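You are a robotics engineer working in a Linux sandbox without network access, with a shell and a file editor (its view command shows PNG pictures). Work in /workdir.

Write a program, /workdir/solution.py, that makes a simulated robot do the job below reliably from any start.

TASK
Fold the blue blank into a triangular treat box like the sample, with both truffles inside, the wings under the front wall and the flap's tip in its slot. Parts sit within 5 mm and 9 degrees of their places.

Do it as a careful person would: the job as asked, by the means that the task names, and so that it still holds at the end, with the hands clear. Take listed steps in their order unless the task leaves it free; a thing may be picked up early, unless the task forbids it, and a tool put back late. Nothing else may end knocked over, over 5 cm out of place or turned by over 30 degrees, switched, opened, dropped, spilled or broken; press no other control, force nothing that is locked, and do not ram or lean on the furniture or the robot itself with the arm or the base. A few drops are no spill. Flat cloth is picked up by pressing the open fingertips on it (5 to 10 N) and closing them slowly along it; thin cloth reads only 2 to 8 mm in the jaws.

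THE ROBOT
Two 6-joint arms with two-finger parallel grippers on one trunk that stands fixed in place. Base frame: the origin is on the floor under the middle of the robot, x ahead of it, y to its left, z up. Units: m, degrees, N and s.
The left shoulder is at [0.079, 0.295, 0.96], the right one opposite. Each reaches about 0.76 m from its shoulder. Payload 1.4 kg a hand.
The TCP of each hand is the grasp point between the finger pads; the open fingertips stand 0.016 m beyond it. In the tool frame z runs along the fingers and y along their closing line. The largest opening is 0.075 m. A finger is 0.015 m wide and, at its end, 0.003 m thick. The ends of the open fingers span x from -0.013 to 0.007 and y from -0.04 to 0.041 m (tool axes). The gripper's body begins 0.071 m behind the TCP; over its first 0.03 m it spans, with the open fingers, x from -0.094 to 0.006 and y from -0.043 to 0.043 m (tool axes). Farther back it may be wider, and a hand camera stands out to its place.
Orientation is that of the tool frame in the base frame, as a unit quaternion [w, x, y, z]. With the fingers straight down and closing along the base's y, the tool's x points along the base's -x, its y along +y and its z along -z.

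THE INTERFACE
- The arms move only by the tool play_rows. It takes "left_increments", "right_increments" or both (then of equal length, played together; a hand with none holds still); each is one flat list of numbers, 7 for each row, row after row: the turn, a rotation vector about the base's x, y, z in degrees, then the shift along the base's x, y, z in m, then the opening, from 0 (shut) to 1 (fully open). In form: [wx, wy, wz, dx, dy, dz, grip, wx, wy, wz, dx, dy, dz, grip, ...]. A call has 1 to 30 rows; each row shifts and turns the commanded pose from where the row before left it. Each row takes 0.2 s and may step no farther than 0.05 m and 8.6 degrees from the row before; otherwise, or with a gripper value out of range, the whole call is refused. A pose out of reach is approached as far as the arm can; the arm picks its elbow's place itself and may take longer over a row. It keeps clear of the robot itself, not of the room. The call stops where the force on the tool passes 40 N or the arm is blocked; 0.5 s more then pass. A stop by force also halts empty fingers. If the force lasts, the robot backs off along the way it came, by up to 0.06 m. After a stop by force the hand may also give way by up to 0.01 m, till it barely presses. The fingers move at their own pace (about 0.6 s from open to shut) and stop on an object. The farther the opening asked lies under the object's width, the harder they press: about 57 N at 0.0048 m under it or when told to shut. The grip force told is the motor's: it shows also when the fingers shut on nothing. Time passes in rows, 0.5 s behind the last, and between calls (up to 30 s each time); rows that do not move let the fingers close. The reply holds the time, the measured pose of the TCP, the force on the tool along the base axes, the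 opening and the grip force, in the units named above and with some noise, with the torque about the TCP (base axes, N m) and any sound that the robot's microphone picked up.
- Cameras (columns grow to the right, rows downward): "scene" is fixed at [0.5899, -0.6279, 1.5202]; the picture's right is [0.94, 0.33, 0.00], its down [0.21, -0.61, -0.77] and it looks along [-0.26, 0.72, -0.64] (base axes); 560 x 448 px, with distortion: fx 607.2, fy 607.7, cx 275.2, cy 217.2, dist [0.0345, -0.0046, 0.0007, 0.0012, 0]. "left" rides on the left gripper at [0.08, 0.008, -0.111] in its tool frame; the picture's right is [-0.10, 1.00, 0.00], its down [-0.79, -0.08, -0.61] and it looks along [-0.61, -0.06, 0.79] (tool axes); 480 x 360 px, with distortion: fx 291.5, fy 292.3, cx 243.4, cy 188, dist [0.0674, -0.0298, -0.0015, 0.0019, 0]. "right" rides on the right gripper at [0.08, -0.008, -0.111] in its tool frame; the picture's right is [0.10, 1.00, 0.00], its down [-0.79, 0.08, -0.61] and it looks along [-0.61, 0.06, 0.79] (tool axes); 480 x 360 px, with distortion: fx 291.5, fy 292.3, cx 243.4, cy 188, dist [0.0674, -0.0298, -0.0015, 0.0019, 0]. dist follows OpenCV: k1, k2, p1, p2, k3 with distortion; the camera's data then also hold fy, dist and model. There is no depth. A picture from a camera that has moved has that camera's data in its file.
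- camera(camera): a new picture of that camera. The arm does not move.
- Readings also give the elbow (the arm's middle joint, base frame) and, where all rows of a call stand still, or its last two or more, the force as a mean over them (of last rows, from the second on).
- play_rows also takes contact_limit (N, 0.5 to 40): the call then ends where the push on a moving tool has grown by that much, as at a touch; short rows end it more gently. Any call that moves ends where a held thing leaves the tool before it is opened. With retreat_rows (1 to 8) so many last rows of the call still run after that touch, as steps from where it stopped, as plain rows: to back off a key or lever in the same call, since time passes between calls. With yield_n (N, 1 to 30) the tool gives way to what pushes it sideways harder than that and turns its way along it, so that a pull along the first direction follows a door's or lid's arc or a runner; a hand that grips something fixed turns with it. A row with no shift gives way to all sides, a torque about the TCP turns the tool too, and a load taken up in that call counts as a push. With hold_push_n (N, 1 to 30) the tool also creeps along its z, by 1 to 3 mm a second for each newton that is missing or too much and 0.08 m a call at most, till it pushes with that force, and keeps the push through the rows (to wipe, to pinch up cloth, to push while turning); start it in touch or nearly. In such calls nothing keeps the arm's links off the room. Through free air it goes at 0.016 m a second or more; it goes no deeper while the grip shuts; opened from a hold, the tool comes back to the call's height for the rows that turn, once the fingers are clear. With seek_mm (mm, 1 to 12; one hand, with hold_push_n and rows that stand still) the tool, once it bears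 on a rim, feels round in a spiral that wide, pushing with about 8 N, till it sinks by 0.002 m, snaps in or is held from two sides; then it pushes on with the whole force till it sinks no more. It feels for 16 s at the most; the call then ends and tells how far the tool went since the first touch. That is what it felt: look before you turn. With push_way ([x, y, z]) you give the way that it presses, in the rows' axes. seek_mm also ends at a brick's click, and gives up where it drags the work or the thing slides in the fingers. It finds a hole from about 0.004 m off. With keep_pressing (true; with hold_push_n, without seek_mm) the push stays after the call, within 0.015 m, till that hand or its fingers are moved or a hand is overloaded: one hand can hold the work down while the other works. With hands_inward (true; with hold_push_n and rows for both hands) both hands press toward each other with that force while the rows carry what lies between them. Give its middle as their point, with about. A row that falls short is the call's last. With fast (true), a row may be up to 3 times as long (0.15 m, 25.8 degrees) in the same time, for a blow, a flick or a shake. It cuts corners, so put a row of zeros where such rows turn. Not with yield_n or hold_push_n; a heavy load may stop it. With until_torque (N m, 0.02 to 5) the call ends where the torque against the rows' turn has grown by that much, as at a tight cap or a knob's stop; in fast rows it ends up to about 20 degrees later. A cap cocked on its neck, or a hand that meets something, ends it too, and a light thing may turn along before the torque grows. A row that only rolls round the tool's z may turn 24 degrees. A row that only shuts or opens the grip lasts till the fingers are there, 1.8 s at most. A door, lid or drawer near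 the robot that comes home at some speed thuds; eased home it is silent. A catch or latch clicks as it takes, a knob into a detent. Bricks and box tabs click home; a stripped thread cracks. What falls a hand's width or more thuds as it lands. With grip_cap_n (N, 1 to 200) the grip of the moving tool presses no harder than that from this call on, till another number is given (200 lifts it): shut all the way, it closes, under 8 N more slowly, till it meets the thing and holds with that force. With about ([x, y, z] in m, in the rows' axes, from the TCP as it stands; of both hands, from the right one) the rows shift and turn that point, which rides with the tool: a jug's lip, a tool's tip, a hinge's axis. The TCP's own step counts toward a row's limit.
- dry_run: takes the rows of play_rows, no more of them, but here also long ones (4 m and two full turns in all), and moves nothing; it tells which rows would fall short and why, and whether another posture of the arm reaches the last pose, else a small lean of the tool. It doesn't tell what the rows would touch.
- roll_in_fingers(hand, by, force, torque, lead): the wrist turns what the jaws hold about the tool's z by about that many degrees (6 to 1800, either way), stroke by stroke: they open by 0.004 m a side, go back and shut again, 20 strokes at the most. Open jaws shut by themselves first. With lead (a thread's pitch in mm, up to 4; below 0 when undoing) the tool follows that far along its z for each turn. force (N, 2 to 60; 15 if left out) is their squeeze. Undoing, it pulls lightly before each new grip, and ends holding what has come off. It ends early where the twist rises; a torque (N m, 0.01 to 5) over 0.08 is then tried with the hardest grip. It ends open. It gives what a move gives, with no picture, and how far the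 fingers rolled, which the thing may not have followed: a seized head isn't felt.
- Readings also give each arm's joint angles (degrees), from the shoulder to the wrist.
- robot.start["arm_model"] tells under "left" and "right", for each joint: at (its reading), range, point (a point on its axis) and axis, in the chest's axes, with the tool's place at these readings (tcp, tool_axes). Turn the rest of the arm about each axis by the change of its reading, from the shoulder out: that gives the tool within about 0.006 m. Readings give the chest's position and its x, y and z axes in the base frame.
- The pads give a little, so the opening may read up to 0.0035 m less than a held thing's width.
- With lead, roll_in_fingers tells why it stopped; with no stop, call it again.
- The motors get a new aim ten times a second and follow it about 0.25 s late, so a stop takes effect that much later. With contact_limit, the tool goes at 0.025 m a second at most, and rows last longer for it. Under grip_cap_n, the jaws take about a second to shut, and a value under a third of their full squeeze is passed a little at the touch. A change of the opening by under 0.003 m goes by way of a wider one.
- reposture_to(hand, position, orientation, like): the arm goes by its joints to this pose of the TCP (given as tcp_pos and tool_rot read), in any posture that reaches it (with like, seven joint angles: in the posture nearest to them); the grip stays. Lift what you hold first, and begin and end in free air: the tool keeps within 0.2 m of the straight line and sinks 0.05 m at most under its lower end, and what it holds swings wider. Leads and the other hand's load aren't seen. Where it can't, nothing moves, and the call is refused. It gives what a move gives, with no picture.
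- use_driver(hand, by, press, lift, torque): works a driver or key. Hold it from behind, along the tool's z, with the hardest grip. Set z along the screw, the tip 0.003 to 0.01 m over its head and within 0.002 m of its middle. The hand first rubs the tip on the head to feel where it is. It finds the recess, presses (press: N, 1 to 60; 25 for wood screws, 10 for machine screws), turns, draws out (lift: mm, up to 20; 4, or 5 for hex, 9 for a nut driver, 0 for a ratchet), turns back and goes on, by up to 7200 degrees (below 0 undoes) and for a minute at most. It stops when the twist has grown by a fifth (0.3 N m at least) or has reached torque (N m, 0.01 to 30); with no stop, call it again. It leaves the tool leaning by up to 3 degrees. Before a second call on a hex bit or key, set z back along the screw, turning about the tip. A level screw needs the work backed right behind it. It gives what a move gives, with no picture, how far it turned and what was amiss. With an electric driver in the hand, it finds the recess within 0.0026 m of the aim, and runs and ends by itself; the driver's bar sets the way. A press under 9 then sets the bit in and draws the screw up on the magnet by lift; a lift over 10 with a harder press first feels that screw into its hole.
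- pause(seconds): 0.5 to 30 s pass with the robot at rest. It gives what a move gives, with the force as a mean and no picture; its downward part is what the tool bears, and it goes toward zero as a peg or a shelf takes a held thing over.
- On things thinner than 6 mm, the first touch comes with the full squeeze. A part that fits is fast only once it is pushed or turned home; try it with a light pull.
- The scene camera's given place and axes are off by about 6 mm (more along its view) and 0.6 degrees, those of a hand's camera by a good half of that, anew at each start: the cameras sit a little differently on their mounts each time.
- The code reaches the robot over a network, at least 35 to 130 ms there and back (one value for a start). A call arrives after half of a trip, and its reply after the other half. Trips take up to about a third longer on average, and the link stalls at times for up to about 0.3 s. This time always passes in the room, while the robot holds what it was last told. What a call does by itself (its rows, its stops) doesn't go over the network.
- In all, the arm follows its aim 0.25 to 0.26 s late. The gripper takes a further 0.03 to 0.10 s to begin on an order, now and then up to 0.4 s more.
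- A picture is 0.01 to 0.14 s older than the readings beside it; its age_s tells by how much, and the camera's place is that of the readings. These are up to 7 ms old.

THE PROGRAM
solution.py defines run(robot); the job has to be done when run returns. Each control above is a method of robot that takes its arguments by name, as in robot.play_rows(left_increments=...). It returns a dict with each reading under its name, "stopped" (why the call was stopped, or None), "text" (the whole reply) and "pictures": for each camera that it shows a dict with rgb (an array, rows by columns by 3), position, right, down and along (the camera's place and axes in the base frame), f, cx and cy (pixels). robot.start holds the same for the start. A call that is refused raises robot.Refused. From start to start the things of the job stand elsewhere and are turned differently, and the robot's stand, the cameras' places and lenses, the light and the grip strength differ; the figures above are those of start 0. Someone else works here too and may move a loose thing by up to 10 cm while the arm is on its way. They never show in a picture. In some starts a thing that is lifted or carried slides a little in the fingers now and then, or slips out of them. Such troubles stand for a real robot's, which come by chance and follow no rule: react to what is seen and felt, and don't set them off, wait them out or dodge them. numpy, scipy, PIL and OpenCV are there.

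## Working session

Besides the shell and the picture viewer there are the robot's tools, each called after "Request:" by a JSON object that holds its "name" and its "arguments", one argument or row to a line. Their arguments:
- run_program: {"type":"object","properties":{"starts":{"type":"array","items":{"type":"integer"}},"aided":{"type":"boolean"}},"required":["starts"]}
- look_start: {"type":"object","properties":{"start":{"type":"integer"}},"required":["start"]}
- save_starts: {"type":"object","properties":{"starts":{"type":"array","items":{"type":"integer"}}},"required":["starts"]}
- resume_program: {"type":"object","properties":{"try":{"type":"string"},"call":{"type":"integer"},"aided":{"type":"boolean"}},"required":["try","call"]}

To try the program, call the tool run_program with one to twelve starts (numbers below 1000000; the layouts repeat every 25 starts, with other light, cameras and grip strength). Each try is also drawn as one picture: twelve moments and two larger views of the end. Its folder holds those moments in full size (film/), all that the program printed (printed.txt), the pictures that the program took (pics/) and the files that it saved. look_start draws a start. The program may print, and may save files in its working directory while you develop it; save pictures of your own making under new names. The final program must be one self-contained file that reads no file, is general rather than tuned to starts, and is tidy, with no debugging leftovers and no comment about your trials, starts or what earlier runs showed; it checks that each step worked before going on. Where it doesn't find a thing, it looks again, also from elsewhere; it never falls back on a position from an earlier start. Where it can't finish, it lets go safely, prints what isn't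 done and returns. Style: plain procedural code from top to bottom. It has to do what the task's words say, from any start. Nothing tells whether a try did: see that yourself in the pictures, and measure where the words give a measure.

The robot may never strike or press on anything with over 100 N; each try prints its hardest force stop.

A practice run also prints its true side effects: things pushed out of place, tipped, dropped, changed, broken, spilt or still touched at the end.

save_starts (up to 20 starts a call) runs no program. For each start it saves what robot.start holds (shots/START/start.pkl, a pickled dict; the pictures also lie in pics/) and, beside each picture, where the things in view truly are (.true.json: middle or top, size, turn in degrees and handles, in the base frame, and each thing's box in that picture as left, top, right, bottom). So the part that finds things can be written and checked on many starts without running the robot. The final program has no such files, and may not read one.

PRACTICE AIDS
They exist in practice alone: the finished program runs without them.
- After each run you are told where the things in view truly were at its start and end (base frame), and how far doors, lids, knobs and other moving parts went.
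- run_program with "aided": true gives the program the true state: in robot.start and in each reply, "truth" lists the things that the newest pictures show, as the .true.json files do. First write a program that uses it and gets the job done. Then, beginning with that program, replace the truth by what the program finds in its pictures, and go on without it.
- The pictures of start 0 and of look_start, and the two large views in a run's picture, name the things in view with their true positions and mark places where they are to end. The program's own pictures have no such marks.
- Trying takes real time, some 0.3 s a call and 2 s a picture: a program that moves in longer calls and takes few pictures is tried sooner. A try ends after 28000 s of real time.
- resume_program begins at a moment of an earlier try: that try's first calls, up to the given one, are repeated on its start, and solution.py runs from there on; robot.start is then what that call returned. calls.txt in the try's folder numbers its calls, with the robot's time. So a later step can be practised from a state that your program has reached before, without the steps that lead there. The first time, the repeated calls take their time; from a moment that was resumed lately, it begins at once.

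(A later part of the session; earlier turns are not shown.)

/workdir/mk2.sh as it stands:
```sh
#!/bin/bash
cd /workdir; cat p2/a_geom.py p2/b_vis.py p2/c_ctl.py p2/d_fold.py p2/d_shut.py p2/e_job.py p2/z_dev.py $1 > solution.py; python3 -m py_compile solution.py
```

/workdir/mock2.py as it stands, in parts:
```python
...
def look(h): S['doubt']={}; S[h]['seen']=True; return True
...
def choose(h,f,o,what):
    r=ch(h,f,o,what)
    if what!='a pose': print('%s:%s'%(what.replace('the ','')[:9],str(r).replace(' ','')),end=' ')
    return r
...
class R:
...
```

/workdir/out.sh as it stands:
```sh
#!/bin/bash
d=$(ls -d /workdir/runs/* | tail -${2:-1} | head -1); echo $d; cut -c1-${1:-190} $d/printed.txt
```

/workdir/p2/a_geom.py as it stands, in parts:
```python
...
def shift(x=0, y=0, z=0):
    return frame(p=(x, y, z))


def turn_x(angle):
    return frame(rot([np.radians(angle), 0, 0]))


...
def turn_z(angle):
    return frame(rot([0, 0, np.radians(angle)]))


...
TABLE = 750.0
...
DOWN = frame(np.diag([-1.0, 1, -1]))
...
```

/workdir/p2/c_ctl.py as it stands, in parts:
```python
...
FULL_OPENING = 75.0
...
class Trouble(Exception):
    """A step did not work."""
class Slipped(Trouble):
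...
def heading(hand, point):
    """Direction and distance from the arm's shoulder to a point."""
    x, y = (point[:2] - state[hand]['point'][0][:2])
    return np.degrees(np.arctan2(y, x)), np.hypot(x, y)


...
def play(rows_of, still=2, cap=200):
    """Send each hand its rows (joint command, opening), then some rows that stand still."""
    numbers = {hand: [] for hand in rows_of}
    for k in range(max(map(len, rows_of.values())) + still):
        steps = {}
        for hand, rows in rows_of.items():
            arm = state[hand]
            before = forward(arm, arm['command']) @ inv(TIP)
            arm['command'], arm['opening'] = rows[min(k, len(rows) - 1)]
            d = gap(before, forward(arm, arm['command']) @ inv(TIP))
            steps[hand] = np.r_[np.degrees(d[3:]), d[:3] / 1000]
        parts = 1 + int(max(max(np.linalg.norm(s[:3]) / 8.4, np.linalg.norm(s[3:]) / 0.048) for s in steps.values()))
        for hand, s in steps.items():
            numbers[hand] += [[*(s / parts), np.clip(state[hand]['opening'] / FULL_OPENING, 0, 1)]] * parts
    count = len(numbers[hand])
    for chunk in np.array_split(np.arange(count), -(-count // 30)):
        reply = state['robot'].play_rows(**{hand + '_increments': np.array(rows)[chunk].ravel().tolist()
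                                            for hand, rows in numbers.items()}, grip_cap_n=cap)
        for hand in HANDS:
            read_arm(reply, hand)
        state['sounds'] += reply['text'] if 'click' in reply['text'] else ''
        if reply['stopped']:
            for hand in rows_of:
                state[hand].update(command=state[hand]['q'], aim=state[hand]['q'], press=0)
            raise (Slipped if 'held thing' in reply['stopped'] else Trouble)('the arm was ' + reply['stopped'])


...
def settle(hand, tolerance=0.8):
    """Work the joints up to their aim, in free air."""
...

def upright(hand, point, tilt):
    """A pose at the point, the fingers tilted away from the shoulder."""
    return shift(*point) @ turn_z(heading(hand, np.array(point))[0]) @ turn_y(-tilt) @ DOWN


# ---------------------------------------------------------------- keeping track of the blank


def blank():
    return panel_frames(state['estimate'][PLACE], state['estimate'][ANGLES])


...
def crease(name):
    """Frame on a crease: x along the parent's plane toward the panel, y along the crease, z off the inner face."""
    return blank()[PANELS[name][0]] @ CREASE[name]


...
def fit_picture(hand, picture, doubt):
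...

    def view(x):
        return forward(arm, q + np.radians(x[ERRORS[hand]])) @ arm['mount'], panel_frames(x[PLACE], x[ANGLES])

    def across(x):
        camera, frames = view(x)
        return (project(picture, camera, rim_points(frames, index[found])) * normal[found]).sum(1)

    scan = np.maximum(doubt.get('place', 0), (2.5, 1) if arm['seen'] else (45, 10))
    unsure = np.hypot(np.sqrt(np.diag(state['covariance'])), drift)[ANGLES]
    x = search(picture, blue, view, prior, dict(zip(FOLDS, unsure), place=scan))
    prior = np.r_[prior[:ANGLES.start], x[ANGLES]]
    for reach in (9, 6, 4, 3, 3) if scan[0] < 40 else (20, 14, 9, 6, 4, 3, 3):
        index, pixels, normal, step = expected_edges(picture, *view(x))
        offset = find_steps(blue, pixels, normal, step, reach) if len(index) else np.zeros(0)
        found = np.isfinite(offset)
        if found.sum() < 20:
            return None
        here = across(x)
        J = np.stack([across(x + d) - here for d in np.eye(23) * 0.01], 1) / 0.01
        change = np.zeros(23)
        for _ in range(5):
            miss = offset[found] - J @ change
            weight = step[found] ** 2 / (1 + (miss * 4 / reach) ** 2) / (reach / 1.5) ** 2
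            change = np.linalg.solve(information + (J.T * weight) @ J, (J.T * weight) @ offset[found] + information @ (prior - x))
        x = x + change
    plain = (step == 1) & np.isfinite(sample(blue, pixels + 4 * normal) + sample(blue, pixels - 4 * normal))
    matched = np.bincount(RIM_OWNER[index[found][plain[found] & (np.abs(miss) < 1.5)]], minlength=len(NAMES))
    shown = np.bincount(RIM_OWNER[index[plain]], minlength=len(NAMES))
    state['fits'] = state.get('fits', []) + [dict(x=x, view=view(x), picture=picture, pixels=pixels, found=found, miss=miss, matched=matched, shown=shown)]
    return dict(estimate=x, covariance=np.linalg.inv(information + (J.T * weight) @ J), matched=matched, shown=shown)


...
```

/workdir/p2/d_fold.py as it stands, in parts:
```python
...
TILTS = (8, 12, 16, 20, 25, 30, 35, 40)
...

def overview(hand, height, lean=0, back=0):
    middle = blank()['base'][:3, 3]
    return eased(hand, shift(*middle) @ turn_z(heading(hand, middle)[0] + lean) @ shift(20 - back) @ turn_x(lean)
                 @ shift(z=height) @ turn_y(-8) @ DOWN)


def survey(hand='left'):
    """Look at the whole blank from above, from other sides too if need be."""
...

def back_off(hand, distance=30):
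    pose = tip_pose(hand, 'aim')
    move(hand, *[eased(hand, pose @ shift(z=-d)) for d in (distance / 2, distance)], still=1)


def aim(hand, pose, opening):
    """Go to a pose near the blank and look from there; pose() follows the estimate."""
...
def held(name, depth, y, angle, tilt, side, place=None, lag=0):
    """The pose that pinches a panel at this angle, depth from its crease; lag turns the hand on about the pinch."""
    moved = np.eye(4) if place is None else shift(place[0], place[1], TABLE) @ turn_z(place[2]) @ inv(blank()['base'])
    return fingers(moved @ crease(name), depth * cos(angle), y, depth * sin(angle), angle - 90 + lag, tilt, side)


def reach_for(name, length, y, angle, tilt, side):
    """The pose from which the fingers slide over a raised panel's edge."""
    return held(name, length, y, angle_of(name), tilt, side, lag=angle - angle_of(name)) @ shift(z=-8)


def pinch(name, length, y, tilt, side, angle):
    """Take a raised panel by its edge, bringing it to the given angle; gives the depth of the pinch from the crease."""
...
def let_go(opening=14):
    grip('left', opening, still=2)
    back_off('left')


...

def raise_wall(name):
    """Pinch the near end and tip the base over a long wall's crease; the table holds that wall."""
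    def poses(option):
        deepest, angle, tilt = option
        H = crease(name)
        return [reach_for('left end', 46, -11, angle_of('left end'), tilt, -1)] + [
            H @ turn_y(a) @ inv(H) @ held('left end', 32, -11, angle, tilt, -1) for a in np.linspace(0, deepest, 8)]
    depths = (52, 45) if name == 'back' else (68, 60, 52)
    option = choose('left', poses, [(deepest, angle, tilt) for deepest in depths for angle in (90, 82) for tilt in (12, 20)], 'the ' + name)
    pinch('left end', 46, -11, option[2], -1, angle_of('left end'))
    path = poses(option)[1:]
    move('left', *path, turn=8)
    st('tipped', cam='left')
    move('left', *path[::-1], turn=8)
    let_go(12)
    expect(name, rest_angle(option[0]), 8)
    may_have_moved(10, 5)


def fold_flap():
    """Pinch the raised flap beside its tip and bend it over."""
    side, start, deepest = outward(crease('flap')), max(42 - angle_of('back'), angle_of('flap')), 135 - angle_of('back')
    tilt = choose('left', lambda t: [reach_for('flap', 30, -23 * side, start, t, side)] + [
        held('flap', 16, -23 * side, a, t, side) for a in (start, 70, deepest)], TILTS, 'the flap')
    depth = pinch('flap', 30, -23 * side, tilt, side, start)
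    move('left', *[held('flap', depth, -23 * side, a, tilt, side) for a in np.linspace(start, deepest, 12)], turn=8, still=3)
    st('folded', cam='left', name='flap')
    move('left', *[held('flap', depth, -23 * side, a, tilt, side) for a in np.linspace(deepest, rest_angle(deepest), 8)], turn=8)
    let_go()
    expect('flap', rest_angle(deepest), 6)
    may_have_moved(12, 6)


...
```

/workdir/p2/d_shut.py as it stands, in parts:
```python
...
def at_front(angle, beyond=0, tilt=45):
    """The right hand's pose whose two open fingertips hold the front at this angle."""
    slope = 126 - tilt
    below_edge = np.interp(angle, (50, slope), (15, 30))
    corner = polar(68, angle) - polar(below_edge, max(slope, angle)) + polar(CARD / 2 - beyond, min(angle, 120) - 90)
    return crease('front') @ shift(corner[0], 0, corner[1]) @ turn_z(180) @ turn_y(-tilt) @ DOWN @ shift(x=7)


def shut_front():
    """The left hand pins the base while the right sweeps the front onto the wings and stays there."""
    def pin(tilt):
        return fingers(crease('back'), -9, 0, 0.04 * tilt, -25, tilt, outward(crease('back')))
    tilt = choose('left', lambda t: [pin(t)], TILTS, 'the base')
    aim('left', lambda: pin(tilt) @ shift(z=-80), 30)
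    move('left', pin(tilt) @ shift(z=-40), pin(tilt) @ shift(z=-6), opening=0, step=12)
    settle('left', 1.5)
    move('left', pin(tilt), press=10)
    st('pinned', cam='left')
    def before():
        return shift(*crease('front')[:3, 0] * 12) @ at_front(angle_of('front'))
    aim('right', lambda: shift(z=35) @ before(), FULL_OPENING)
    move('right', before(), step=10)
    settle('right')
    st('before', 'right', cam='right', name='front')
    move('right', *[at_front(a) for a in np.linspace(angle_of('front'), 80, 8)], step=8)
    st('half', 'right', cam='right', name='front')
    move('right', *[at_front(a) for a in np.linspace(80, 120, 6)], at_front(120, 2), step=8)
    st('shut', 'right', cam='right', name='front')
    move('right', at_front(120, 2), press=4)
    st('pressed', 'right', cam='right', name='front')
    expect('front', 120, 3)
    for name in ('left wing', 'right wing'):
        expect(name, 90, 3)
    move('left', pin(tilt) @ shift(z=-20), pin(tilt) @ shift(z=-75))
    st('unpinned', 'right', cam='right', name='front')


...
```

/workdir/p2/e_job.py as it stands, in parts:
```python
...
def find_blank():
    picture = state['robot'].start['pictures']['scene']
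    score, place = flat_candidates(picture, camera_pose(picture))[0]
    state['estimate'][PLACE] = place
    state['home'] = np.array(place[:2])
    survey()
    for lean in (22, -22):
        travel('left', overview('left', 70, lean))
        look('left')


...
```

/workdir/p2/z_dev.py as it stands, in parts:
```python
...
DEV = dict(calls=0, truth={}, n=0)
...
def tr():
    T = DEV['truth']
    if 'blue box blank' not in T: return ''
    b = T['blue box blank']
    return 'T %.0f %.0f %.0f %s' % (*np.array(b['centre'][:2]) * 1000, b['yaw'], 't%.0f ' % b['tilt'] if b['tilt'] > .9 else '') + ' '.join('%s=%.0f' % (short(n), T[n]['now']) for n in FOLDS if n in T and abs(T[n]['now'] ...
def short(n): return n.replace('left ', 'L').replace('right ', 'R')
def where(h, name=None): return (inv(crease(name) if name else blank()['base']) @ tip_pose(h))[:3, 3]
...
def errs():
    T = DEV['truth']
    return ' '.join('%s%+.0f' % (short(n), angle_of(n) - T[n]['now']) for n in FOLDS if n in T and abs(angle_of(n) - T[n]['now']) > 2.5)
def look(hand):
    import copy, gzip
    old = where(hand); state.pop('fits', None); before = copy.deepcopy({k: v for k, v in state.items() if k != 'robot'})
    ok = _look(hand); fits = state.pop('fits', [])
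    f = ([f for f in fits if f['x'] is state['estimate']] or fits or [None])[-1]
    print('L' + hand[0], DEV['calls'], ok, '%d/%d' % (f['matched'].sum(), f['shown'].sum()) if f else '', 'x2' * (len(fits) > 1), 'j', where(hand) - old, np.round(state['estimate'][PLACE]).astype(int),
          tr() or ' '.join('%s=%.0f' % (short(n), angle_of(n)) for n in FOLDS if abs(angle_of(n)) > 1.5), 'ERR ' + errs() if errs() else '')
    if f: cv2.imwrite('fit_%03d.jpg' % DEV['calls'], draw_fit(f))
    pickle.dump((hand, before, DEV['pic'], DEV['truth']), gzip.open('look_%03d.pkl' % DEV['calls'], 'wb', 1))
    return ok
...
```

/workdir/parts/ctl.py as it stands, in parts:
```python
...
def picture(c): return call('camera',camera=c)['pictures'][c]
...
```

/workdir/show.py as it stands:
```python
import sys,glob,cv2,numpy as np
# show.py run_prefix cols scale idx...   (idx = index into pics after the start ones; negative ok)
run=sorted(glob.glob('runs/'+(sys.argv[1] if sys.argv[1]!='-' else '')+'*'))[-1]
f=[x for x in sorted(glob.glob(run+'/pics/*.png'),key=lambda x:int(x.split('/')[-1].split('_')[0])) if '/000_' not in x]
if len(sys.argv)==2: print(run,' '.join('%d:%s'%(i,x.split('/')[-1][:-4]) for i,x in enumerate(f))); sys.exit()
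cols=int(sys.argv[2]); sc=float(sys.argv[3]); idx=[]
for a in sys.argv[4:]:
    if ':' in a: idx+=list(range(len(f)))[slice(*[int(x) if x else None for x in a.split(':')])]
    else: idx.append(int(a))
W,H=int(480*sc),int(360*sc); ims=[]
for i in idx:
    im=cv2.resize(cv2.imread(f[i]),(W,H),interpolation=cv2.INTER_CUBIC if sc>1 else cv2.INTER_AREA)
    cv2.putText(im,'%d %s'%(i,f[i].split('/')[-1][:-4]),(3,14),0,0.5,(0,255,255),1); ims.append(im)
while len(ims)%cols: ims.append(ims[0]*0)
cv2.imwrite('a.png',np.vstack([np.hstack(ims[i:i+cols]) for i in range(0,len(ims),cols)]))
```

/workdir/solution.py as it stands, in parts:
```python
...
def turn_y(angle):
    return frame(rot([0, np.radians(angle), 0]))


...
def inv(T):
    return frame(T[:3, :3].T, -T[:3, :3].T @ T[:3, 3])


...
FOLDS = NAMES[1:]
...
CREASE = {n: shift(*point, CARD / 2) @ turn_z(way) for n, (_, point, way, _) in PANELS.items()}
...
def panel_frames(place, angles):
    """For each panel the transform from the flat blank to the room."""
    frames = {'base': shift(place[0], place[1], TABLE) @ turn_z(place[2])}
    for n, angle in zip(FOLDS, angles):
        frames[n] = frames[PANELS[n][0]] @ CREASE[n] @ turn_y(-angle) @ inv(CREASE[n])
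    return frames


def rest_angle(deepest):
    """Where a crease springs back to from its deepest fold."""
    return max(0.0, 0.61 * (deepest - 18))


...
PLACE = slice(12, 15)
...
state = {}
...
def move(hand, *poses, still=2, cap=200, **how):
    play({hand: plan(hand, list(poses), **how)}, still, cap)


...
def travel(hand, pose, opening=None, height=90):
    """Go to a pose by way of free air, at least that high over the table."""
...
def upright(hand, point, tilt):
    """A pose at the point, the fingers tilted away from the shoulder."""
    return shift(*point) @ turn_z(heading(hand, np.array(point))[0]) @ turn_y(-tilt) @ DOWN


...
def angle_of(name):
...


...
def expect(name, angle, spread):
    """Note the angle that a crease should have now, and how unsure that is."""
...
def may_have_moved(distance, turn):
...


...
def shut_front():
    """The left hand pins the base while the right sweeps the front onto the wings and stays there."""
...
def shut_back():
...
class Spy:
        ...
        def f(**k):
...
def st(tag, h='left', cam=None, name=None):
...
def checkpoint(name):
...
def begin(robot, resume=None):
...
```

```bash
cd /workdir && python - <<'E'
s=open('p2/d_fold.py').read()
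a=s.index('def raise_wall'); b=s.index('def fold_flap')
s=s[:a]+'''def raise_wall(name):
    """Pinch the near end and tip the base over a long wall's crease; the table holds that wall."""
    def poses(option):
        deepest, turn, tilt, side = option
        place = state['estimate'][PLACE] + (0, 0, turn)
        H = panel_frames(place, np.zeros(len(FOLDS)))['base'] @ CREASE[name]
        return [reach_for('left end', 46, -11, angle_of('left end'), tilt, side), held('left end', 32, -11, 90, tilt, side)] + [
            H @ turn_y(a) @ inv(H) @ held('left end', 32, -11, 90, tilt, side, place) for a in np.linspace(0, deepest, 8)]
    depths, grips = ((52,), ((12, -1), (22, -1))) if name == 'back' else ((66, 58), ((35, 1), (45, 1), (0, -1), (-10, -1)))
    options = [(deepest, turn, *hold) for deepest in depths for turn in (0, 8, -8, 16, -16) for hold in grips]
    deepest, turn, tilt, side = option = choose('left', poses, options, 'the ' + name)
    pinch('left end', 46, -11, tilt, side, angle_of('left end'))
    path = poses(option)[1:]
    move('left', *path, turn=8)
    st('tipped %s' % (option,), cam='left')
    move('left', *path[:0:-1], turn=8)
    state['estimate'][PLACE] += (0, 0, turn)
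    let_go(12)
    expect(name, rest_angle(deepest), 8)
    may_have_moved(10, 5)


'''+s[b:]
open('p2/d_fold.py','w').write(s)
E
cat > e19.py <<'E'
def run(robot):
    begin(robot, ('052', 'flap1'))
    raise_wall('front'); survey()
    checkpoint('front1')
    travel('left', upright('left', (330, 280, 950), 0))
    survey('right')
    travel('right', overview('right', 70, 20)); look('right')
    travel('right', upright('right', (330, -150, 900), 0))
    checkpoint('seen')
    shut_front()
    checkpoint('front2')
    shut_back()
    checkpoint('back2')
E
./mk2.sh e19.py; cat > mock3.py <<'E'
"""kinematic dry run of a resume script"""
import runpy,sys,numpy as np
g=runpy.run_path('solution.py'); G=g['run'].__globals__; S=G['state']
exec(open('mock2.py').read().split("S=G['state']")[1].split("for i in map")[0])
r=R(); r.start={'pictures':{}}
try: g['run'](r); print('OK',G['DEV']['calls'])
except G['Trouble'] as e: print('TROUBLE',e,S['estimate'][12:15],[f.name+':'+f.line[:30] for f in __import__('traceback').extract_tb(e.__traceback__)[2:-1]])
E
python mock3.py
```

```text
front:(66,0,35,1) base:8 back:16 OK 301
```

Request:
{"name": "resume_program", "arguments": {
  "try": "runs/052_start3",
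  "call": 275,
  "aided": true
}}

```text
start 3: the program crashed; ended at 514 s after 39 calls; force stops 0; side effects: wedge is still touched; picture: runs/053_start3/film.png
truly, at the start (base frame, m): blue box blank middle [0.49, 0.089, 0.751], turned 5.0 degrees; gold truffle middle [0.424, -0.15, 0.764], turned -84.0 degrees; gold truffle middle [0.43, -0.208, 0.764], turned -84.0 degrees; ruler middle [0.42, -0.58, 0.751], turned -10.0 degrees; finished sample box middle [0.481, 0.365, 0.782], turned -120.0 degrees; blue box blank tip middle [0.476, 0.244, 0.751], turned to 0.0 degrees (shut 90.0, open 0.0); kitchen scale tare button middle [0.604, -0.615, 0.769], slid to -0.0 (shut 0.0, open 0.002); blue box blank flap middle [0.479, 0.213, 0.751], turned to 0.0 degrees (shut 120.0, open 0.0); long blue card offcut middle [0.611, 0.371, 0.75], its own corners [[0.585, 0.423, 0.75], [0.61, 0.332, 0.75], [0.636, 0.356, 0.75], [0.636, 0.356, 0.75]], 100% lying open; blue box blank back middle [0.484, 0.16, 0.751], turned to 0.0 degrees (shut 120.0, open 0.0); kitchen scale middle [0.69, -0.56, 0.759], turned -90.0 degrees; blue box blank left end middle [0.421, 0.083, 0.751], turned to 0.0 degrees (shut 90.0, open 0.0); truffle dish middle [0.427, -0.179, 0.754], turned -84.0 degrees
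truly, at the end (base frame, m): blue box blank middle [0.482, 0.078, 0.751], turned -28.0 degrees; gold truffle middle [0.424, -0.15, 0.764], turned -84.0 degrees; gold truffle middle [0.43, -0.208, 0.764], turned -84.0 degrees; blue box blank back middle [0.515, 0.14, 0.761], turned to 17.5 degrees (shut 120.0, open 0.0); blue box blank right end middle [0.526, 0.055, 0.77], turned to 91.1 degrees (shut 90.0, open 0.0); blue box blank left end middle [0.438, 0.102, 0.77], turned to 89.3 degrees (shut 90.0, open 0.0); blue box blank right wing middle [0.507, 0.042, 0.78], turned to 68.8 degrees (shut 90.0, open 0.0); blue box blank left wing middle [0.437, 0.08, 0.779], turned to 72.9 degrees (shut 90.0, open 0.0); blue box blank flap middle [0.533, 0.173, 0.789], turned to 58.6 degrees (shut 120.0, open 0.0); blue box blank tip middle [0.534, 0.175, 0.815], turned to 97.4 degrees (shut 90.0, open 0.0); blue box blank front middle [0.451, 0.022, 0.768], turned to 30.6 degrees (shut 120.0, open 0.0); base of the mint box middle [0.673, 0.093, 0.774], turned to -0.0 degrees (shut 0.0, open 19.0); right side of the mint box middle [0.677, 0.058, 0.766], turned to 0.0 degrees (shut 0.0, open 19.0); front of the mint box middle [0.696, 0.071, 0.78], turned to -0.0 degrees (shut 0.0, open 19.0); right back gusset of the mint box middle [0.693, 0.048, 0.75], turned to -0.1 degrees (shut 0.0, open 90.0); taped front base flap of the blue box middle [0.699, 0.161, 0.77], turned to 0.1 degrees (shut 90.0, open 0.0)
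truly, parts that move: blue box blank tip turns from 90 (shut) to 0 (open) degrees: 0 at the start, 0 to 172 on the way, 97.4 at the end; kitchen scale tare button slides from 0 (shut) to 2 (open) mm: -0 at the start, -0 to -0 on the way, -0 at the end; blue box blank flap turns from 120 (shut) to 0 (open) degrees: 0 at the start, -0.3 to 114.4 on the way, 58.6 at the end; blue box blank back turns from 120 (shut) to 0 (open) degrees: 0 at the start, 0 to 21.4 on the way, 17.5 at the end; blue box blank left end turns from 90 (shut) to 0 (open) degrees: 0 at the start, 0 to 92.8 on the way, 89.3 at the end; back base flap of the blue box turns from 90 (shut) to 0 (open) degrees: -0.1 at the start, -0.1 to -0.1 on the way, -0.1 at the end; blue box blank right end turns from 90 (shut) to 0 (open) degrees: 91.5 at the start, 91.1 to 91.5 on the way, 91.1 at the end; base of the mint box turns from 0 (shut) to 19 (open) degrees: -0 at the start, -0 to -0 on the way, -0 at the end
8] T 482 79 -28 front=31 back=20 flap=60 tip=97 Rend=91 Lend=89 Rwing=69 Lwing=73 ERR Rwing+5 Lwing+3
CHECKPOINT front1 292
Lr 295 True 113/116 x2 j [-5.4 -8.4 10.2] [489 100 -27] T 482 79 -28 front=31 back=20 flap=60 tip=97 Rend=91 Lend=89 Rwing=69 Lwing=73 ERR Lend+3 Rwing+5 Lwing+3
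Lr 297 False 26/96 x2 j [0. 0. 0.] [489 100 -27] T 482 79 -28 front=31 back=20 flap=60 tip=97 Rend=91 Lend=89 Rwing=69 Lwing=73 ERR Lend+3 Rwing+5 Lwing+3
CHECKPOINT seen 298
Ll 300 True 134/135  j [ 2.2  1.7 -1. ] [488 101 -26] T 482 79 -28 front=31 back=20 flap=60 tip=97 Rend=91 Lend=89 Rwing=69 Lwing=73 ERR Lend+3 Rwing+4 Lwing+3
  pinned 306 w 0.0 f 37.0 F [-3.9  1.9  9.8] tip [ 0.7 29.4 -0.2] T 482 79 -28 front=31 back=18 flap=59 tip=97 Rend=91 Lend=89 Rwing=69 Lwing=73
Lr 308 False   j [0. 0. 0.] [488 101 -26] T 482 78 -28 front=31 back=18 flap=59 tip=97 Rend=91 Lend=89 Rwing=69 Lwing=73 ERR back+3 Lend+3 Rwing+4 Lwing+3
   !! 309 right hand out of reach, approached as far as the arm can: row 11 (row 11: the arm would meet the other arm; short by 0.009 m and 2.0 degrees)
Lr 310 True 60/75 x2 j [ 4.6 -1.4 -0.7] [486 107 -27] T 482 78 -28 front=31 back=18 flap=59 tip=97 Rend=91 Lend=89 Rwing=69 Lwing=73 ERR flap-35 Rwing+6 Lwing+3
   !! 311 right hand out of reach, approached as far as the arm can: row 1 (row 1: the arm would meet the other arm; short by 0.005 m and 0.0 degrees)
Lr 312 True 79/82 x2 j [-1.  -0.9 -0.7] [486 108 -26] T 482 78 -28 front=31 back=18 flap=59 tip=97 Rend=91 Lend=89 Rwing=69 Lwing=73 ERR flap-39 Rwing-7 Lwing+3
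   !! 313 right hand out of reach, approached as far as the arm can: row 1 (row 1: the arm would meet the other arm; short by 0.041 m and 3.0 degrees)
Lr 314 True 78/81  j [-0.1 -0.2  0. ] [487 109 -26] T 482 78 -28 front=31 back=18 flap=59 tip=97 Rend=91 Lend=89 Rwing=69 Lwing=73 ERR flap-39 Rwing-6 Lwing+3
Traceback (most recent call last):
  File "solution.py", line 1197, in run
    shut_front()
    ~~~~~~~~~~^^
  File "solution.py", line 1032, in shut_front
    aim('right', lambda: shift(z=35) @ before(), FULL_OPENING)
    ~~~^^^^^^^^^^^^^^^^^^^^^^^^^^^^^^^^^^^^^^^^^^^^^^^^^^^^^^^
  File "solution.py", line 698, in aim
    raise Trouble('the blank does not stay in view')
<run_path>.Trouble: the blank does not stay in view
```

```bash
cd /workdir && ./out.sh 200 | head -8; python - <<'E'
import cv2,numpy as np,glob
r='runs/053_start3/'
ims=[cv2.imread(r+f) for f in ('fit_295.jpg','fit_297.jpg')]
p=sorted(glob.glob(r+'pics/*right.png')); print(p)
ims+=[cv2.resize(cv2.imread(p[-4]),(960,720)), cv2.imread(r+'fit_314.jpg')]
cv2.imwrite('a.png',cv2.resize(np.vstack([np.hstack(ims[:2]),np.hstack(ims[2:])]),None,fx=.75,fy=.75,interpolation=cv2.INTER_AREA))
E
```

```text
/workdir/runs/053_start3
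Ll 277 True 80/80  j [ 1.6 -0.6 -0.1] [482  89 -28] T 480 77 -28 back=21 flap=60 tip=97 Rend=91 Lend=90 Rwing=69 Lwing=73 ERR Rwing+5 Lwing+3
  around 283 w 11.6 f 0.1 F [-0.3  1.   0.3] tip [ 0.4 -9.8 34.1] T 480 77 -28 back=21 flap=60 tip=97 Rend=91 Lend=90 Rwing=69 Lwing=73
  pinched 285 w 0.4 f 49.3 F [ 4.1 -1.1  2.7] tip [ -0.8 -11.3  33.9] T 481 77 -28 back=20 flap=60 tip=97 Rend=91 Lend=89 Rwing=69 Lwing=73
  tipped (66, 0, 35, 1) 287 w 0.4 f 49.4 F [-3.7  4.1  2.2] tip [-49.5 -51.6  60. ] T 468 53 -31 t65 front=65 back=20 flap=60 tip=97 Rend=91 Lend=93 Rwing=69 Lwing=73
Ll 292 True 120/120  j [-2.6  0.   0.5] [483  88 -28] T 482 79 -28 front=31 back=20 flap=60 tip=97 Rend=91 Lend=89 Rwing=69 Lwing=73 ERR Rwing+5 Lwing+3
CHECKPOINT front1 292
Lr 295 True 113/116 x2 j [-5.4 -8.4 10.2] [489 100 -27] T 482 79 -28 front=31 back=20 flap=60 tip=97 Rend=91 Lend=89 Rwing=69 Lwing=73 ERR Lend+3 Rwing+5 Lwing+3
['runs/053_start3/pics/348_right.png', 'runs/053_start3/pics/350_right.png', 'runs/053_start3/pics/362_right.png', 'runs/053_start3/pics/364_right.png', 'runs/053_start3/pics/366_right.png', 'runs/053_start3/pics/368_right.png']
```

View /workdir/a.png

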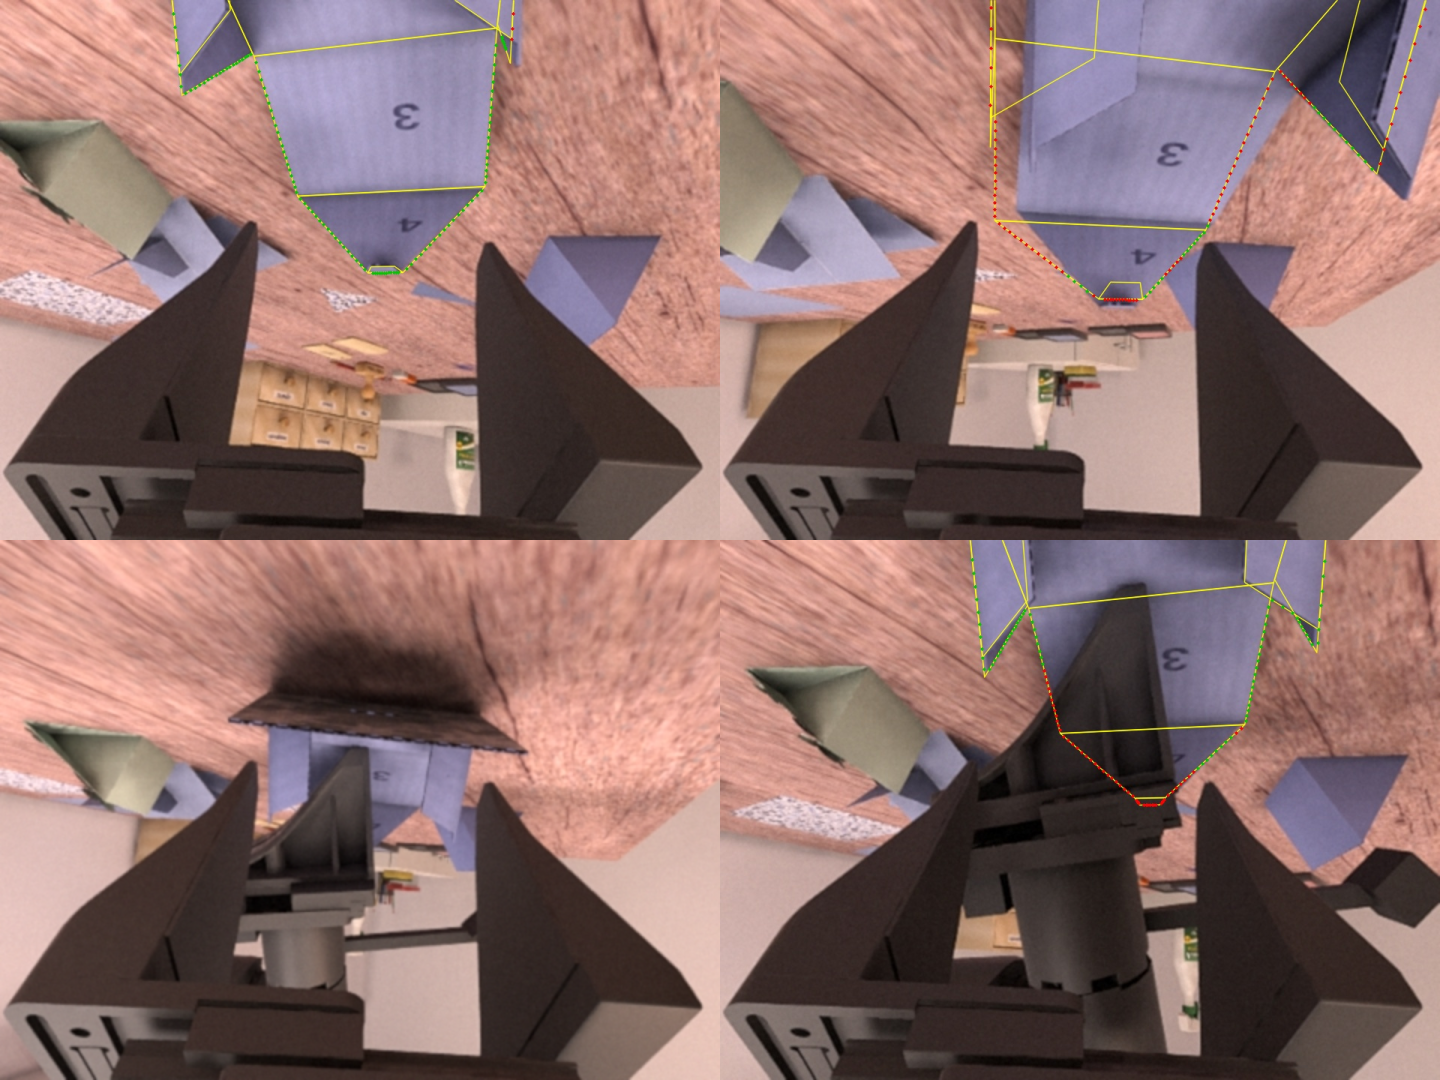

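```bash
cd /workdir; python - <<'E'
s=open('p2/d_fold.py').read()
a=s.index('def overview'); b=s.index('def back_off')
s=s[:a]+'''def view_of(hand, point, height, lean=0):
    """A pose that has the point in the free part of the hand camera's picture."""
    def pose(tilt):
        return (shift(*point) @ turn_z(heading(hand, point)[0] + lean) @ turn_x(lean) @ turn_y(-tilt) @ DOWN
                @ shift(0.21 * height - 50, 0, -height))
    return pose(choose(hand, lambda tilt: [pose(tilt)], range(8, 50, 4), 'a view'))


def survey(hand='left'):
    """Look at the whole blank from above, from other sides too if need be."""
    for height, lean in ((85, 0), (110, 20), (110, -20), (170, 0)):
        travel(hand, view_of(hand, blank()['base'][:3, 3], height, lean), FULL_OPENING)
        if look(hand):
            return
        may_have_moved(40, 15)
    raise Trouble('the blank is not to be seen')


'''+s[b:]
open('p2/d_fold.py','w').write(s)
s=open('p2/e_job.py').read()
s=s.replace("overview('left', 70, lean)","view_of('left', blank()['base'][:3, 3], 70, lean)")
open('p2/e_job.py','w').write(s)
s=open('p2/c_ctl.py').read()
s=s.replace('''    scan = np.maximum(doubt.get('place', 0), (2.5, 1) if arm['seen'] else (45, 10))
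''','''    def seen_from_camera(x):
        camera, frames = view(x)
        return (inv(camera) @ frames['base'])[:3, 3]

    J = np.stack([seen_from_camera(prior + d) - seen_from_camera(prior) for d in np.eye(23) * 0.01], 1) / 0.01
    blur = np.sqrt(np.trace(J @ state['covariance'] @ J.T))
    scan = np.maximum(doubt.get('place', 0), np.clip((2 * blur, blur / 2), (2.5, 1), (45, 10)))
''')
s=s.replace("for reach in (9, 6, 4, 3, 3) if scan[0] < 40 else (20, 14, 9, 6, 4, 3, 3):","for reach in (20, 14, 9, 6, 4, 3, 3)[2 if blur < 4 and scan[0] < 40 else 0:]:")
s=s.replace('''        if reply['stopped']:
            for hand in rows_of:
                state[hand].update(command=state[hand]['q'], aim=state[hand]['q'], press=0)
            raise (Slipped if 'held thing' in reply['stopped'] else Trouble)('the arm was ' + reply['stopped'])
''','''        stop = reply['stopped'] or ('out of reach' in reply['text'] and 'short of its aim')
        if stop:
            for hand in rows_of:
                state[hand].update(command=state[hand]['q'], aim=state[hand]['q'], press=0)
            raise (Slipped if 'held thing' in stop else Trouble)('the arm was ' + stop)
''')
s=s.replace("pixels=pixels, found=found,","blur=blur, pixels=pixels, found=found,")
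open('p2/c_ctl.py','w').write(s)
s=open('p2/z_dev.py').read()
s=s.replace("'%d/%d' % (f['matched'].sum(), f['shown'].sum()) if f","'%d/%d b%.1f' % (f['matched'].sum(), f['shown'].sum(), f['blur']) if f")
s=s.replace("' '.join('%s=%.0f' % (short(n), T[n]['now']) for n in FOLDS if n in T and abs(T[n]['now']) > 1.5)","angles_line(T)")
s=s.replace("def short(n)","""def angles_line(T):
    old = DEV.setdefault('shown', {}); new = {n: T[n]['now'] for n in FOLDS if n in T and abs(T[n]['now'] - old.get(n, 0)) > 1.2}; old.update(new)
    return ' '.join('%s=%.0f' % (short(n), a) for n, a in new.items())
def short(n)""")
s=s.replace("abs(angle_of(n) - T[n]['now']) > 2.5)","abs(angle_of(n) - T[n]['now']) > (9 if n == 'tip' or 'wing' in n else 3.5))")
open('p2/z_dev.py','w').write(s)
s=open('p2/d_shut.py').read()
a=s.index("    tilt = choose('left', lambda t: [pin(t)]"); b=s.index("    settle('right')")
s=s[:a]+'''
    def before():
        return shift(*crease('front')[:3, 0] * 12) @ at_front(angle_of('front'))
    aim('right', lambda: shift(z=75) @ before(), FULL_OPENING)
    move('right', shift(z=30) @ before())
    tilt = choose('left', lambda t: [pin(t)], TILTS, 'the base')
    aim('left', lambda: pin(tilt) @ shift(z=-80), 30)
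    move('left', pin(tilt) @ shift(z=-40), pin(tilt) @ shift(z=-6), opening=0, step=12)
    settle('left', 1.5)
    move('left', pin(tilt), press=10)
    st('pinned', cam='left')
    move('right', before(), step=10)
'''+s[b:]
open('p2/d_shut.py','w').write(s)
E
cat > e19.py <<'E'
def run(robot):
    begin(robot, ('053', 'front1'))
    travel('left', upright('left', (330, 280, 950), 0))
    survey('right')
    for lean in (22, -22):
        travel('right', view_of('right', blank()['base'][:3, 3], 85, lean)); look('right')
    checkpoint('seen')
    shut_front()
    checkpoint('front2')
    shut_back()
    checkpoint('back2')
E
./mk2.sh e19.py; python mock3.py
```

```text
a view:24 a view:36 a view:36 base:8 back:20 OK 311
```

Request:
{"name": "resume_program", "arguments": {
  "try": "runs/053_start3",
  "call": 292,
  "aided": true
}}

```text
start 3: the program crashed; ended at 492 s after 6 calls; force stops 0; side effects: none; picture: runs/054_start3/film.png
truly, at the start (base frame, m): blue box blank middle [0.49, 0.089, 0.751], turned 5.0 degrees; gold truffle middle [0.424, -0.15, 0.764], turned -84.0 degrees; gold truffle middle [0.43, -0.208, 0.764], turned -84.0 degrees; ruler middle [0.42, -0.58, 0.751], turned -10.0 degrees; finished sample box middle [0.481, 0.365, 0.782], turned -120.0 degrees; blue box blank tip middle [0.476, 0.244, 0.751], turned to 0.0 degrees (shut 90.0, open 0.0); kitchen scale tare button middle [0.604, -0.615, 0.769], slid to -0.0 (shut 0.0, open 0.002); blue box blank flap middle [0.479, 0.213, 0.751], turned to 0.0 degrees (shut 120.0, open 0.0); long blue card offcut middle [0.611, 0.371, 0.75], its own corners [[0.585, 0.423, 0.75], [0.61, 0.332, 0.75], [0.636, 0.356, 0.75], [0.636, 0.356, 0.75]], 100% lying open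; blue box blank back middle [0.484, 0.16, 0.751], turned to 0.0 degrees (shut 120.0, open 0.0); kitchen scale middle [0.69, -0.56, 0.759], turned -90.0 degrees; blue box blank left end middle [0.421, 0.083, 0.751], turned to 0.0 degrees (shut 90.0, open 0.0); truffle dish middle [0.427, -0.179, 0.754], turned -84.0 degrees
truly, at the end (base frame, m): blue box blank middle [0.482, 0.079, 0.751], turned -28.0 degrees; gold truffle middle [0.424, -0.15, 0.764], turned -84.0 degrees; gold truffle middle [0.43, -0.208, 0.764], turned -84.0 degrees; blue box blank left wing middle [0.437, 0.08, 0.78], turned to 72.9 degrees (shut 90.0, open 0.0); blue box blank left end middle [0.438, 0.103, 0.77], turned to 89.3 degrees (shut 90.0, open 0.0); blue box blank right wing middle [0.507, 0.042, 0.78], turned to 68.9 degrees (shut 90.0, open 0.0); blue box blank front middle [0.452, 0.022, 0.768], turned to 31.2 degrees (shut 120.0, open 0.0); blue box blank tip middle [0.531, 0.172, 0.82], turned to 96.9 degrees (shut 90.0, open 0.0); blue box blank right end middle [0.526, 0.056, 0.77], turned to 91.1 degrees (shut 90.0, open 0.0); blue box blank back middle [0.514, 0.139, 0.763], turned to 20.4 degrees (shut 120.0, open 0.0); blue box blank flap middle [0.531, 0.172, 0.793], turned to 60.5 degrees (shut 120.0, open 0.0); base of the mint box middle [0.673, 0.093, 0.774], turned to -0.0 degrees (shut 0.0, open 19.0); right side of the mint box middle [0.677, 0.058, 0.766], turned to 0.0 degrees (shut 0.0, open 19.0); front of the mint box middle [0.696, 0.071, 0.78], turned to -0.0 degrees (shut 0.0, open 19.0); right front gusset of the mint box middle [0.697, 0.045, 0.767], turned to 0.0 degrees (shut 0.0, open -90.0); finished sample box middle [0.481, 0.365, 0.782], turned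 -120.0 degrees
truly, parts that move: blue box blank tip turns from 90 (shut) to 0 (open) degrees: 0 at the start, 0 to 96.9 on the way, 96.9 at the end; kitchen scale tare button slides from 0 (shut) to 2 (open) mm: -0 at the start, -0 to -0 on the way, -0 at the end; blue box blank flap turns from 120 (shut) to 0 (open) degrees: 0 at the start, 0 to 60.5 on the way, 60.5 at the end; blue box blank back turns from 120 (shut) to 0 (open) degrees: 0 at the start, 0 to 20.6 on the way, 20.4 at the end; blue box blank left end turns from 90 (shut) to 0 (open) degrees: 0 at the start, 0 to 92.8 on the way, 89.3 at the end; blue box blank right wing turns from 90 (shut) to 0 (open) degrees: 68.9 at the start, 68.9 to 68.9 on the way, 68.9 at the end; blue box blank right end turns from 90 (shut) to 0 (open) degrees: 91.2 at the start, 91.1 to 91.2 on the way, 91.1 at the end; blue box blank left wing turns from 90 (shut) to 0 (open) degrees: 73 at the start, 72.9 to 73 on the way, 72.9 at the end
Lr 295 True 122/127 b33.9  j [-7.2 15.  -0.6] [481  84 -29] T 482 79 -28 front=31 back=20 flap=60 tip=97 Rend=91 Lend=89 Rwing=69 Lwing=73 
Lr 297 True 126/129 b2.6  j [ 0.6 -2.3 -0.9] [483  87 -28] T 482 79 -28  
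   !! 298 right hand out of reach, approached as far as the arm can: row 12 (row 12: the arm would meet the other arm; short by 0.013 m and 6.0 degrees)
Traceback (most recent call last):
  File "solution.py", line 1207, in run
    travel('right', view_of('right', blank()['base'][:3, 3], 85, lean)); look('right')
    ~~~~~~^^^^^^^^^^^^^^^^^^^^^^^^^^^^^^^^^^^^^^^^^^^^^^^^^^^^^^^^^^^^^
  File "solution.py", line 498, in travel
    play({hand: rows + plan(hand, [pose], opening, step=25, turn=7)})
    ~~~~^^^^^^^^^^^^^^^^^^^^^^^^^^^^^^^^^^^^^^^^^^^^^^^^^^^^^^^^^^^^^
  File "solution.py", line 428, in play
    raise (Slipped if 'held thing' in stop else Trouble)('the arm was ' + stop)
<run_path>.Trouble: the arm was short of its aim
```

```bash
cd /workdir && python - <<'E'
s=open('p2/c_ctl.py').read()
s=s.replace('''def upright(hand, point, tilt):
    """A pose at the point, the fingers tilted away from the shoulder."""
    return shift(*point) @ turn_z(heading(hand, np.array(point))[0]) @ turn_y(-tilt) @ DOWN
''','''def upright(hand, point, tilt):
    """A pose at the point, the fingers tilted away from the shoulder."""
    return shift(*point) @ turn_z(heading(hand, np.array(point))[0]) @ turn_y(-tilt) @ DOWN


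def park(hand):
    travel(hand, upright(hand, (340, 400 if hand == 'left' else -400, TABLE + 190), 0), FULL_OPENING)
''')
open('p2/c_ctl.py','w').write(s)
E
sed -i "s/travel('left', upright('left', (330, 280, 950), 0))/park('left')/; s/for lean in (22, -22)/for lean in (22,)/" e19.py; ./mk2.sh e19.py; python mock3.py
```

```text
a view:24 a view:36 base:8 back:20 OK 310
```

Request:
{"name": "resume_program", "arguments": {
  "try": "runs/053_start3",
  "call": 292,
  "aided": true
}}

```text
start 3: the program crashed; ended at 530 s after 34 calls; force stops 0; side effects: none; picture: runs/055_start3/film.png
truly, at the start (base frame, m): blue box blank middle [0.49, 0.089, 0.751], turned 5.0 degrees; gold truffle middle [0.424, -0.15, 0.764], turned -84.0 degrees; gold truffle middle [0.43, -0.208, 0.764], turned -84.0 degrees; ruler middle [0.42, -0.58, 0.751], turned -10.0 degrees; finished sample box middle [0.481, 0.365, 0.782], turned -120.0 degrees; blue box blank tip middle [0.476, 0.244, 0.751], turned to 0.0 degrees (shut 90.0, open 0.0); kitchen scale tare button middle [0.604, -0.615, 0.769], slid to -0.0 (shut 0.0, open 0.002); blue box blank flap middle [0.479, 0.213, 0.751], turned to 0.0 degrees (shut 120.0, open 0.0); long blue card offcut middle [0.611, 0.371, 0.75], its own corners [[0.585, 0.423, 0.75], [0.61, 0.332, 0.75], [0.636, 0.356, 0.75], [0.636, 0.356, 0.75]], 100% lying open; blue box blank back middle [0.484, 0.16, 0.751], turned to 0.0 degrees (shut 120.0, open 0.0); kitchen scale middle [0.69, -0.56, 0.759], turned -90.0 degrees; blue box blank left end middle [0.421, 0.083, 0.751], turned to 0.0 degrees (shut 90.0, open 0.0); truffle dish middle [0.427, -0.179, 0.754], turned -84.0 degrees
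truly, at the end (base frame, m): blue box blank middle [0.499, 0.112, 0.751], turned -29.0 degrees; gold truffle middle [0.424, -0.15, 0.764], turned -84.0 degrees; gold truffle middle [0.43, -0.208, 0.764], turned -84.0 degrees; blue box blank front middle [0.474, 0.067, 0.781], turned to 62.9 degrees (shut 120.0, open 0.0); blue box blank right wing middle [0.526, 0.073, 0.78], turned to 69.0 degrees (shut 90.0, open 0.0); blue box blank left wing middle [0.452, 0.115, 0.78], turned to 73.1 degrees (shut 90.0, open 0.0); blue box blank right end middle [0.544, 0.087, 0.77], turned to 84.9 degrees (shut 90.0, open 0.0); blue box blank left end middle [0.454, 0.137, 0.77], turned to 85.6 degrees (shut 90.0, open 0.0); blue box blank back middle [0.532, 0.172, 0.762], turned to 18.6 degrees (shut 120.0, open 0.0); blue box blank tip middle [0.551, 0.208, 0.817], turned to 97.5 degrees (shut 90.0, open 0.0); blue box blank flap middle [0.55, 0.206, 0.79], turned to 57.7 degrees (shut 120.0, open 0.0); base of the mint box middle [0.673, 0.093, 0.774], turned to -0.0 degrees (shut 0.0, open 19.0); right side of the mint box middle [0.677, 0.058, 0.766], turned to 0.0 degrees (shut 0.0, open 19.0); front of the mint box middle [0.696, 0.071, 0.78], turned to -0.0 degrees (shut 0.0, open 19.0); right front gusset of the mint box middle [0.697, 0.045, 0.767], turned to 0.0 degrees (shut 0.0, open -90.0); right back gusset of the mint box middle [0.693, 0.048, 0.75], turned to -0.1 degrees (shut 0.0, open 90.0)
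truly, parts that move: blue box blank tip turns from 90 (shut) to 0 (open) degrees: 0 at the start, 0 to 97.6 on the way, 97.5 at the end; kitchen scale tare button slides from 0 (shut) to 2 (open) mm: -0 at the start, -0 to -0 on the way, -0 at the end; blue box blank flap turns from 120 (shut) to 0 (open) degrees: 0 at the start, 0 to 60.5 on the way, 57.7 at the end; blue box blank back turns from 120 (shut) to 0 (open) degrees: 0 at the start, 0 to 20.4 on the way, 18.6 at the end; blue box blank left end turns from 90 (shut) to 0 (open) degrees: 0 at the start, 0 to 89.3 on the way, 85.6 at the end; blue box blank right wing turns from 90 (shut) to 0 (open) degrees: 68.9 at the start, 68.8 to 90 on the way, 69 at the end; blue box blank right end turns from 90 (shut) to 0 (open) degrees: 91.1 at the start, 84.6 to 91.1 on the way, 84.9 at the end; blue box blank left wing turns from 90 (shut) to 0 (open) degrees: 72.9 at the start, 72.9 to 89.7 on the way, 73.1 at the end
Lr 295 True 125/130 b33.9  j [-7.3 14.9 -0.6] [481  84 -29] T 482 79 -28 front=31 back=20 flap=60 tip=97 Rend=91 Lend=89 Rwing=69 Lwing=73 
Lr 297 True 131/134 b2.5  j [-0.1 -2.1 -0.7] [483  87 -28] T 482 79 -28  
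CHECKPOINT seen 297
Lr 299 True 84/85 b3.5  j [-0.   1.1  1. ] [483  87 -27] T 482 79 -28  
Ll 302 True 96/98 b1.4  j [ 1.1  0.5 -1.3] [483  88 -27] T 482 79 -28  
  pinned 309 w 0.0 f 36.6 F [-4.2  2.5 10.2] tip [ 3.1 30.3 -0.1] T 482 79 -28 back=19 flap=58
  before 315 w 75.0 f 0.0 F [ 1.9 -0.2 -0.4] tip [73.3 -1.9 14.2] T 482 78 -28 
  half 317 w 75.0 f 0.1 F [-5.5 -4.   2.3] tip [14.   0.6 35.3] T 482 78 -28 front=82
  shut 319 w 75.0 f 0.0 F [-7.4 -5.1  1.6] tip [-10.1  -0.2  27. ] T 482 78 -28 front=115 Rend=85 Lend=85 Rwing=89 Lwing=88
  pressed 321 w 75.0 f 0.0 F [-5.4 -4.1  3.2] tip [-5.1 -2.5 14.1] T 482 78 -28 front=117 Rwing=90 Lwing=90
  unpinned 323 w 75.0 f 0.0 F [-3.  -2.7  2.3] tip [-2.8 -4.5 10. ] T 498 110 -29 front=67 Rwing=69 Lwing=73
CHECKPOINT front2 323
Ll 325 False   j [0. 0. 0.] [483  88 -27] T 498 111 -29 t8 front=63 ERR front+57 Rend+6 Lend+4 Rwing+21 Lwing+17
   !! 326 left hand out of reach, approached as far as the arm can: row 9 (row 9: the arm would meet the other arm; short by 0.007 m and 3.0 degrees)
Traceback (most recent call last):
  File "solution.py", line 1215, in run
    shut_back()
    ~~~~~~~~~^^
  File "solution.py", line 1076, in shut_back
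    aim('left', lambda: before(tilt) @ shift(z=-50), FULL_OPENING)
    ~~~^^^^^^^^^^^^^^^^^^^^^^^^^^^^^^^^^^^^^^^^^^^^^^^^^^^^^^^^^^^
  File "solution.py", line 708, in aim
    survey(hand)
    ~~~~~~^^^^^^
  File "solution.py", line 690, in survey
    travel(hand, view_of(hand, blank()['base'][:3, 3], height, lean), FULL_OPENING)
    ~~~~~~^^^^^^^^^^^^^^^^^^^^^^^^^^^^^^^^^^^^^^^^^^^^^^^^^^^^^^^^^^^^^^^^^^^^^^^^^
  File "solution.py", line 498, in travel
    play({hand: rows + plan(hand, [pose], opening, step=25, turn=7)})
    ~~~~^^^^^^^^^^^^^^^^^^^^^^^^^^^^^^^^^^^^^^^^^^^^^^^^^^^^^^^^^^^^^
  File "solution.py", line 428, in play
    raise (Slipped if 'held thing' in stop else Trouble)('the arm was ' + stop)
<run_path>.Trouble: the arm was short of its aim
```

```bash
cd /workdir && python show.py 055; python show.py 055 3 1.0 5 6 7 8 9 10
```

```text
runs/055_start3 0:348_left 1:351_right 2:353_right 3:355_right 4:358_left 5:366_left 6:372_right 7:374_right 8:376_right 9:378_right 10:380_right 11:382_left
```

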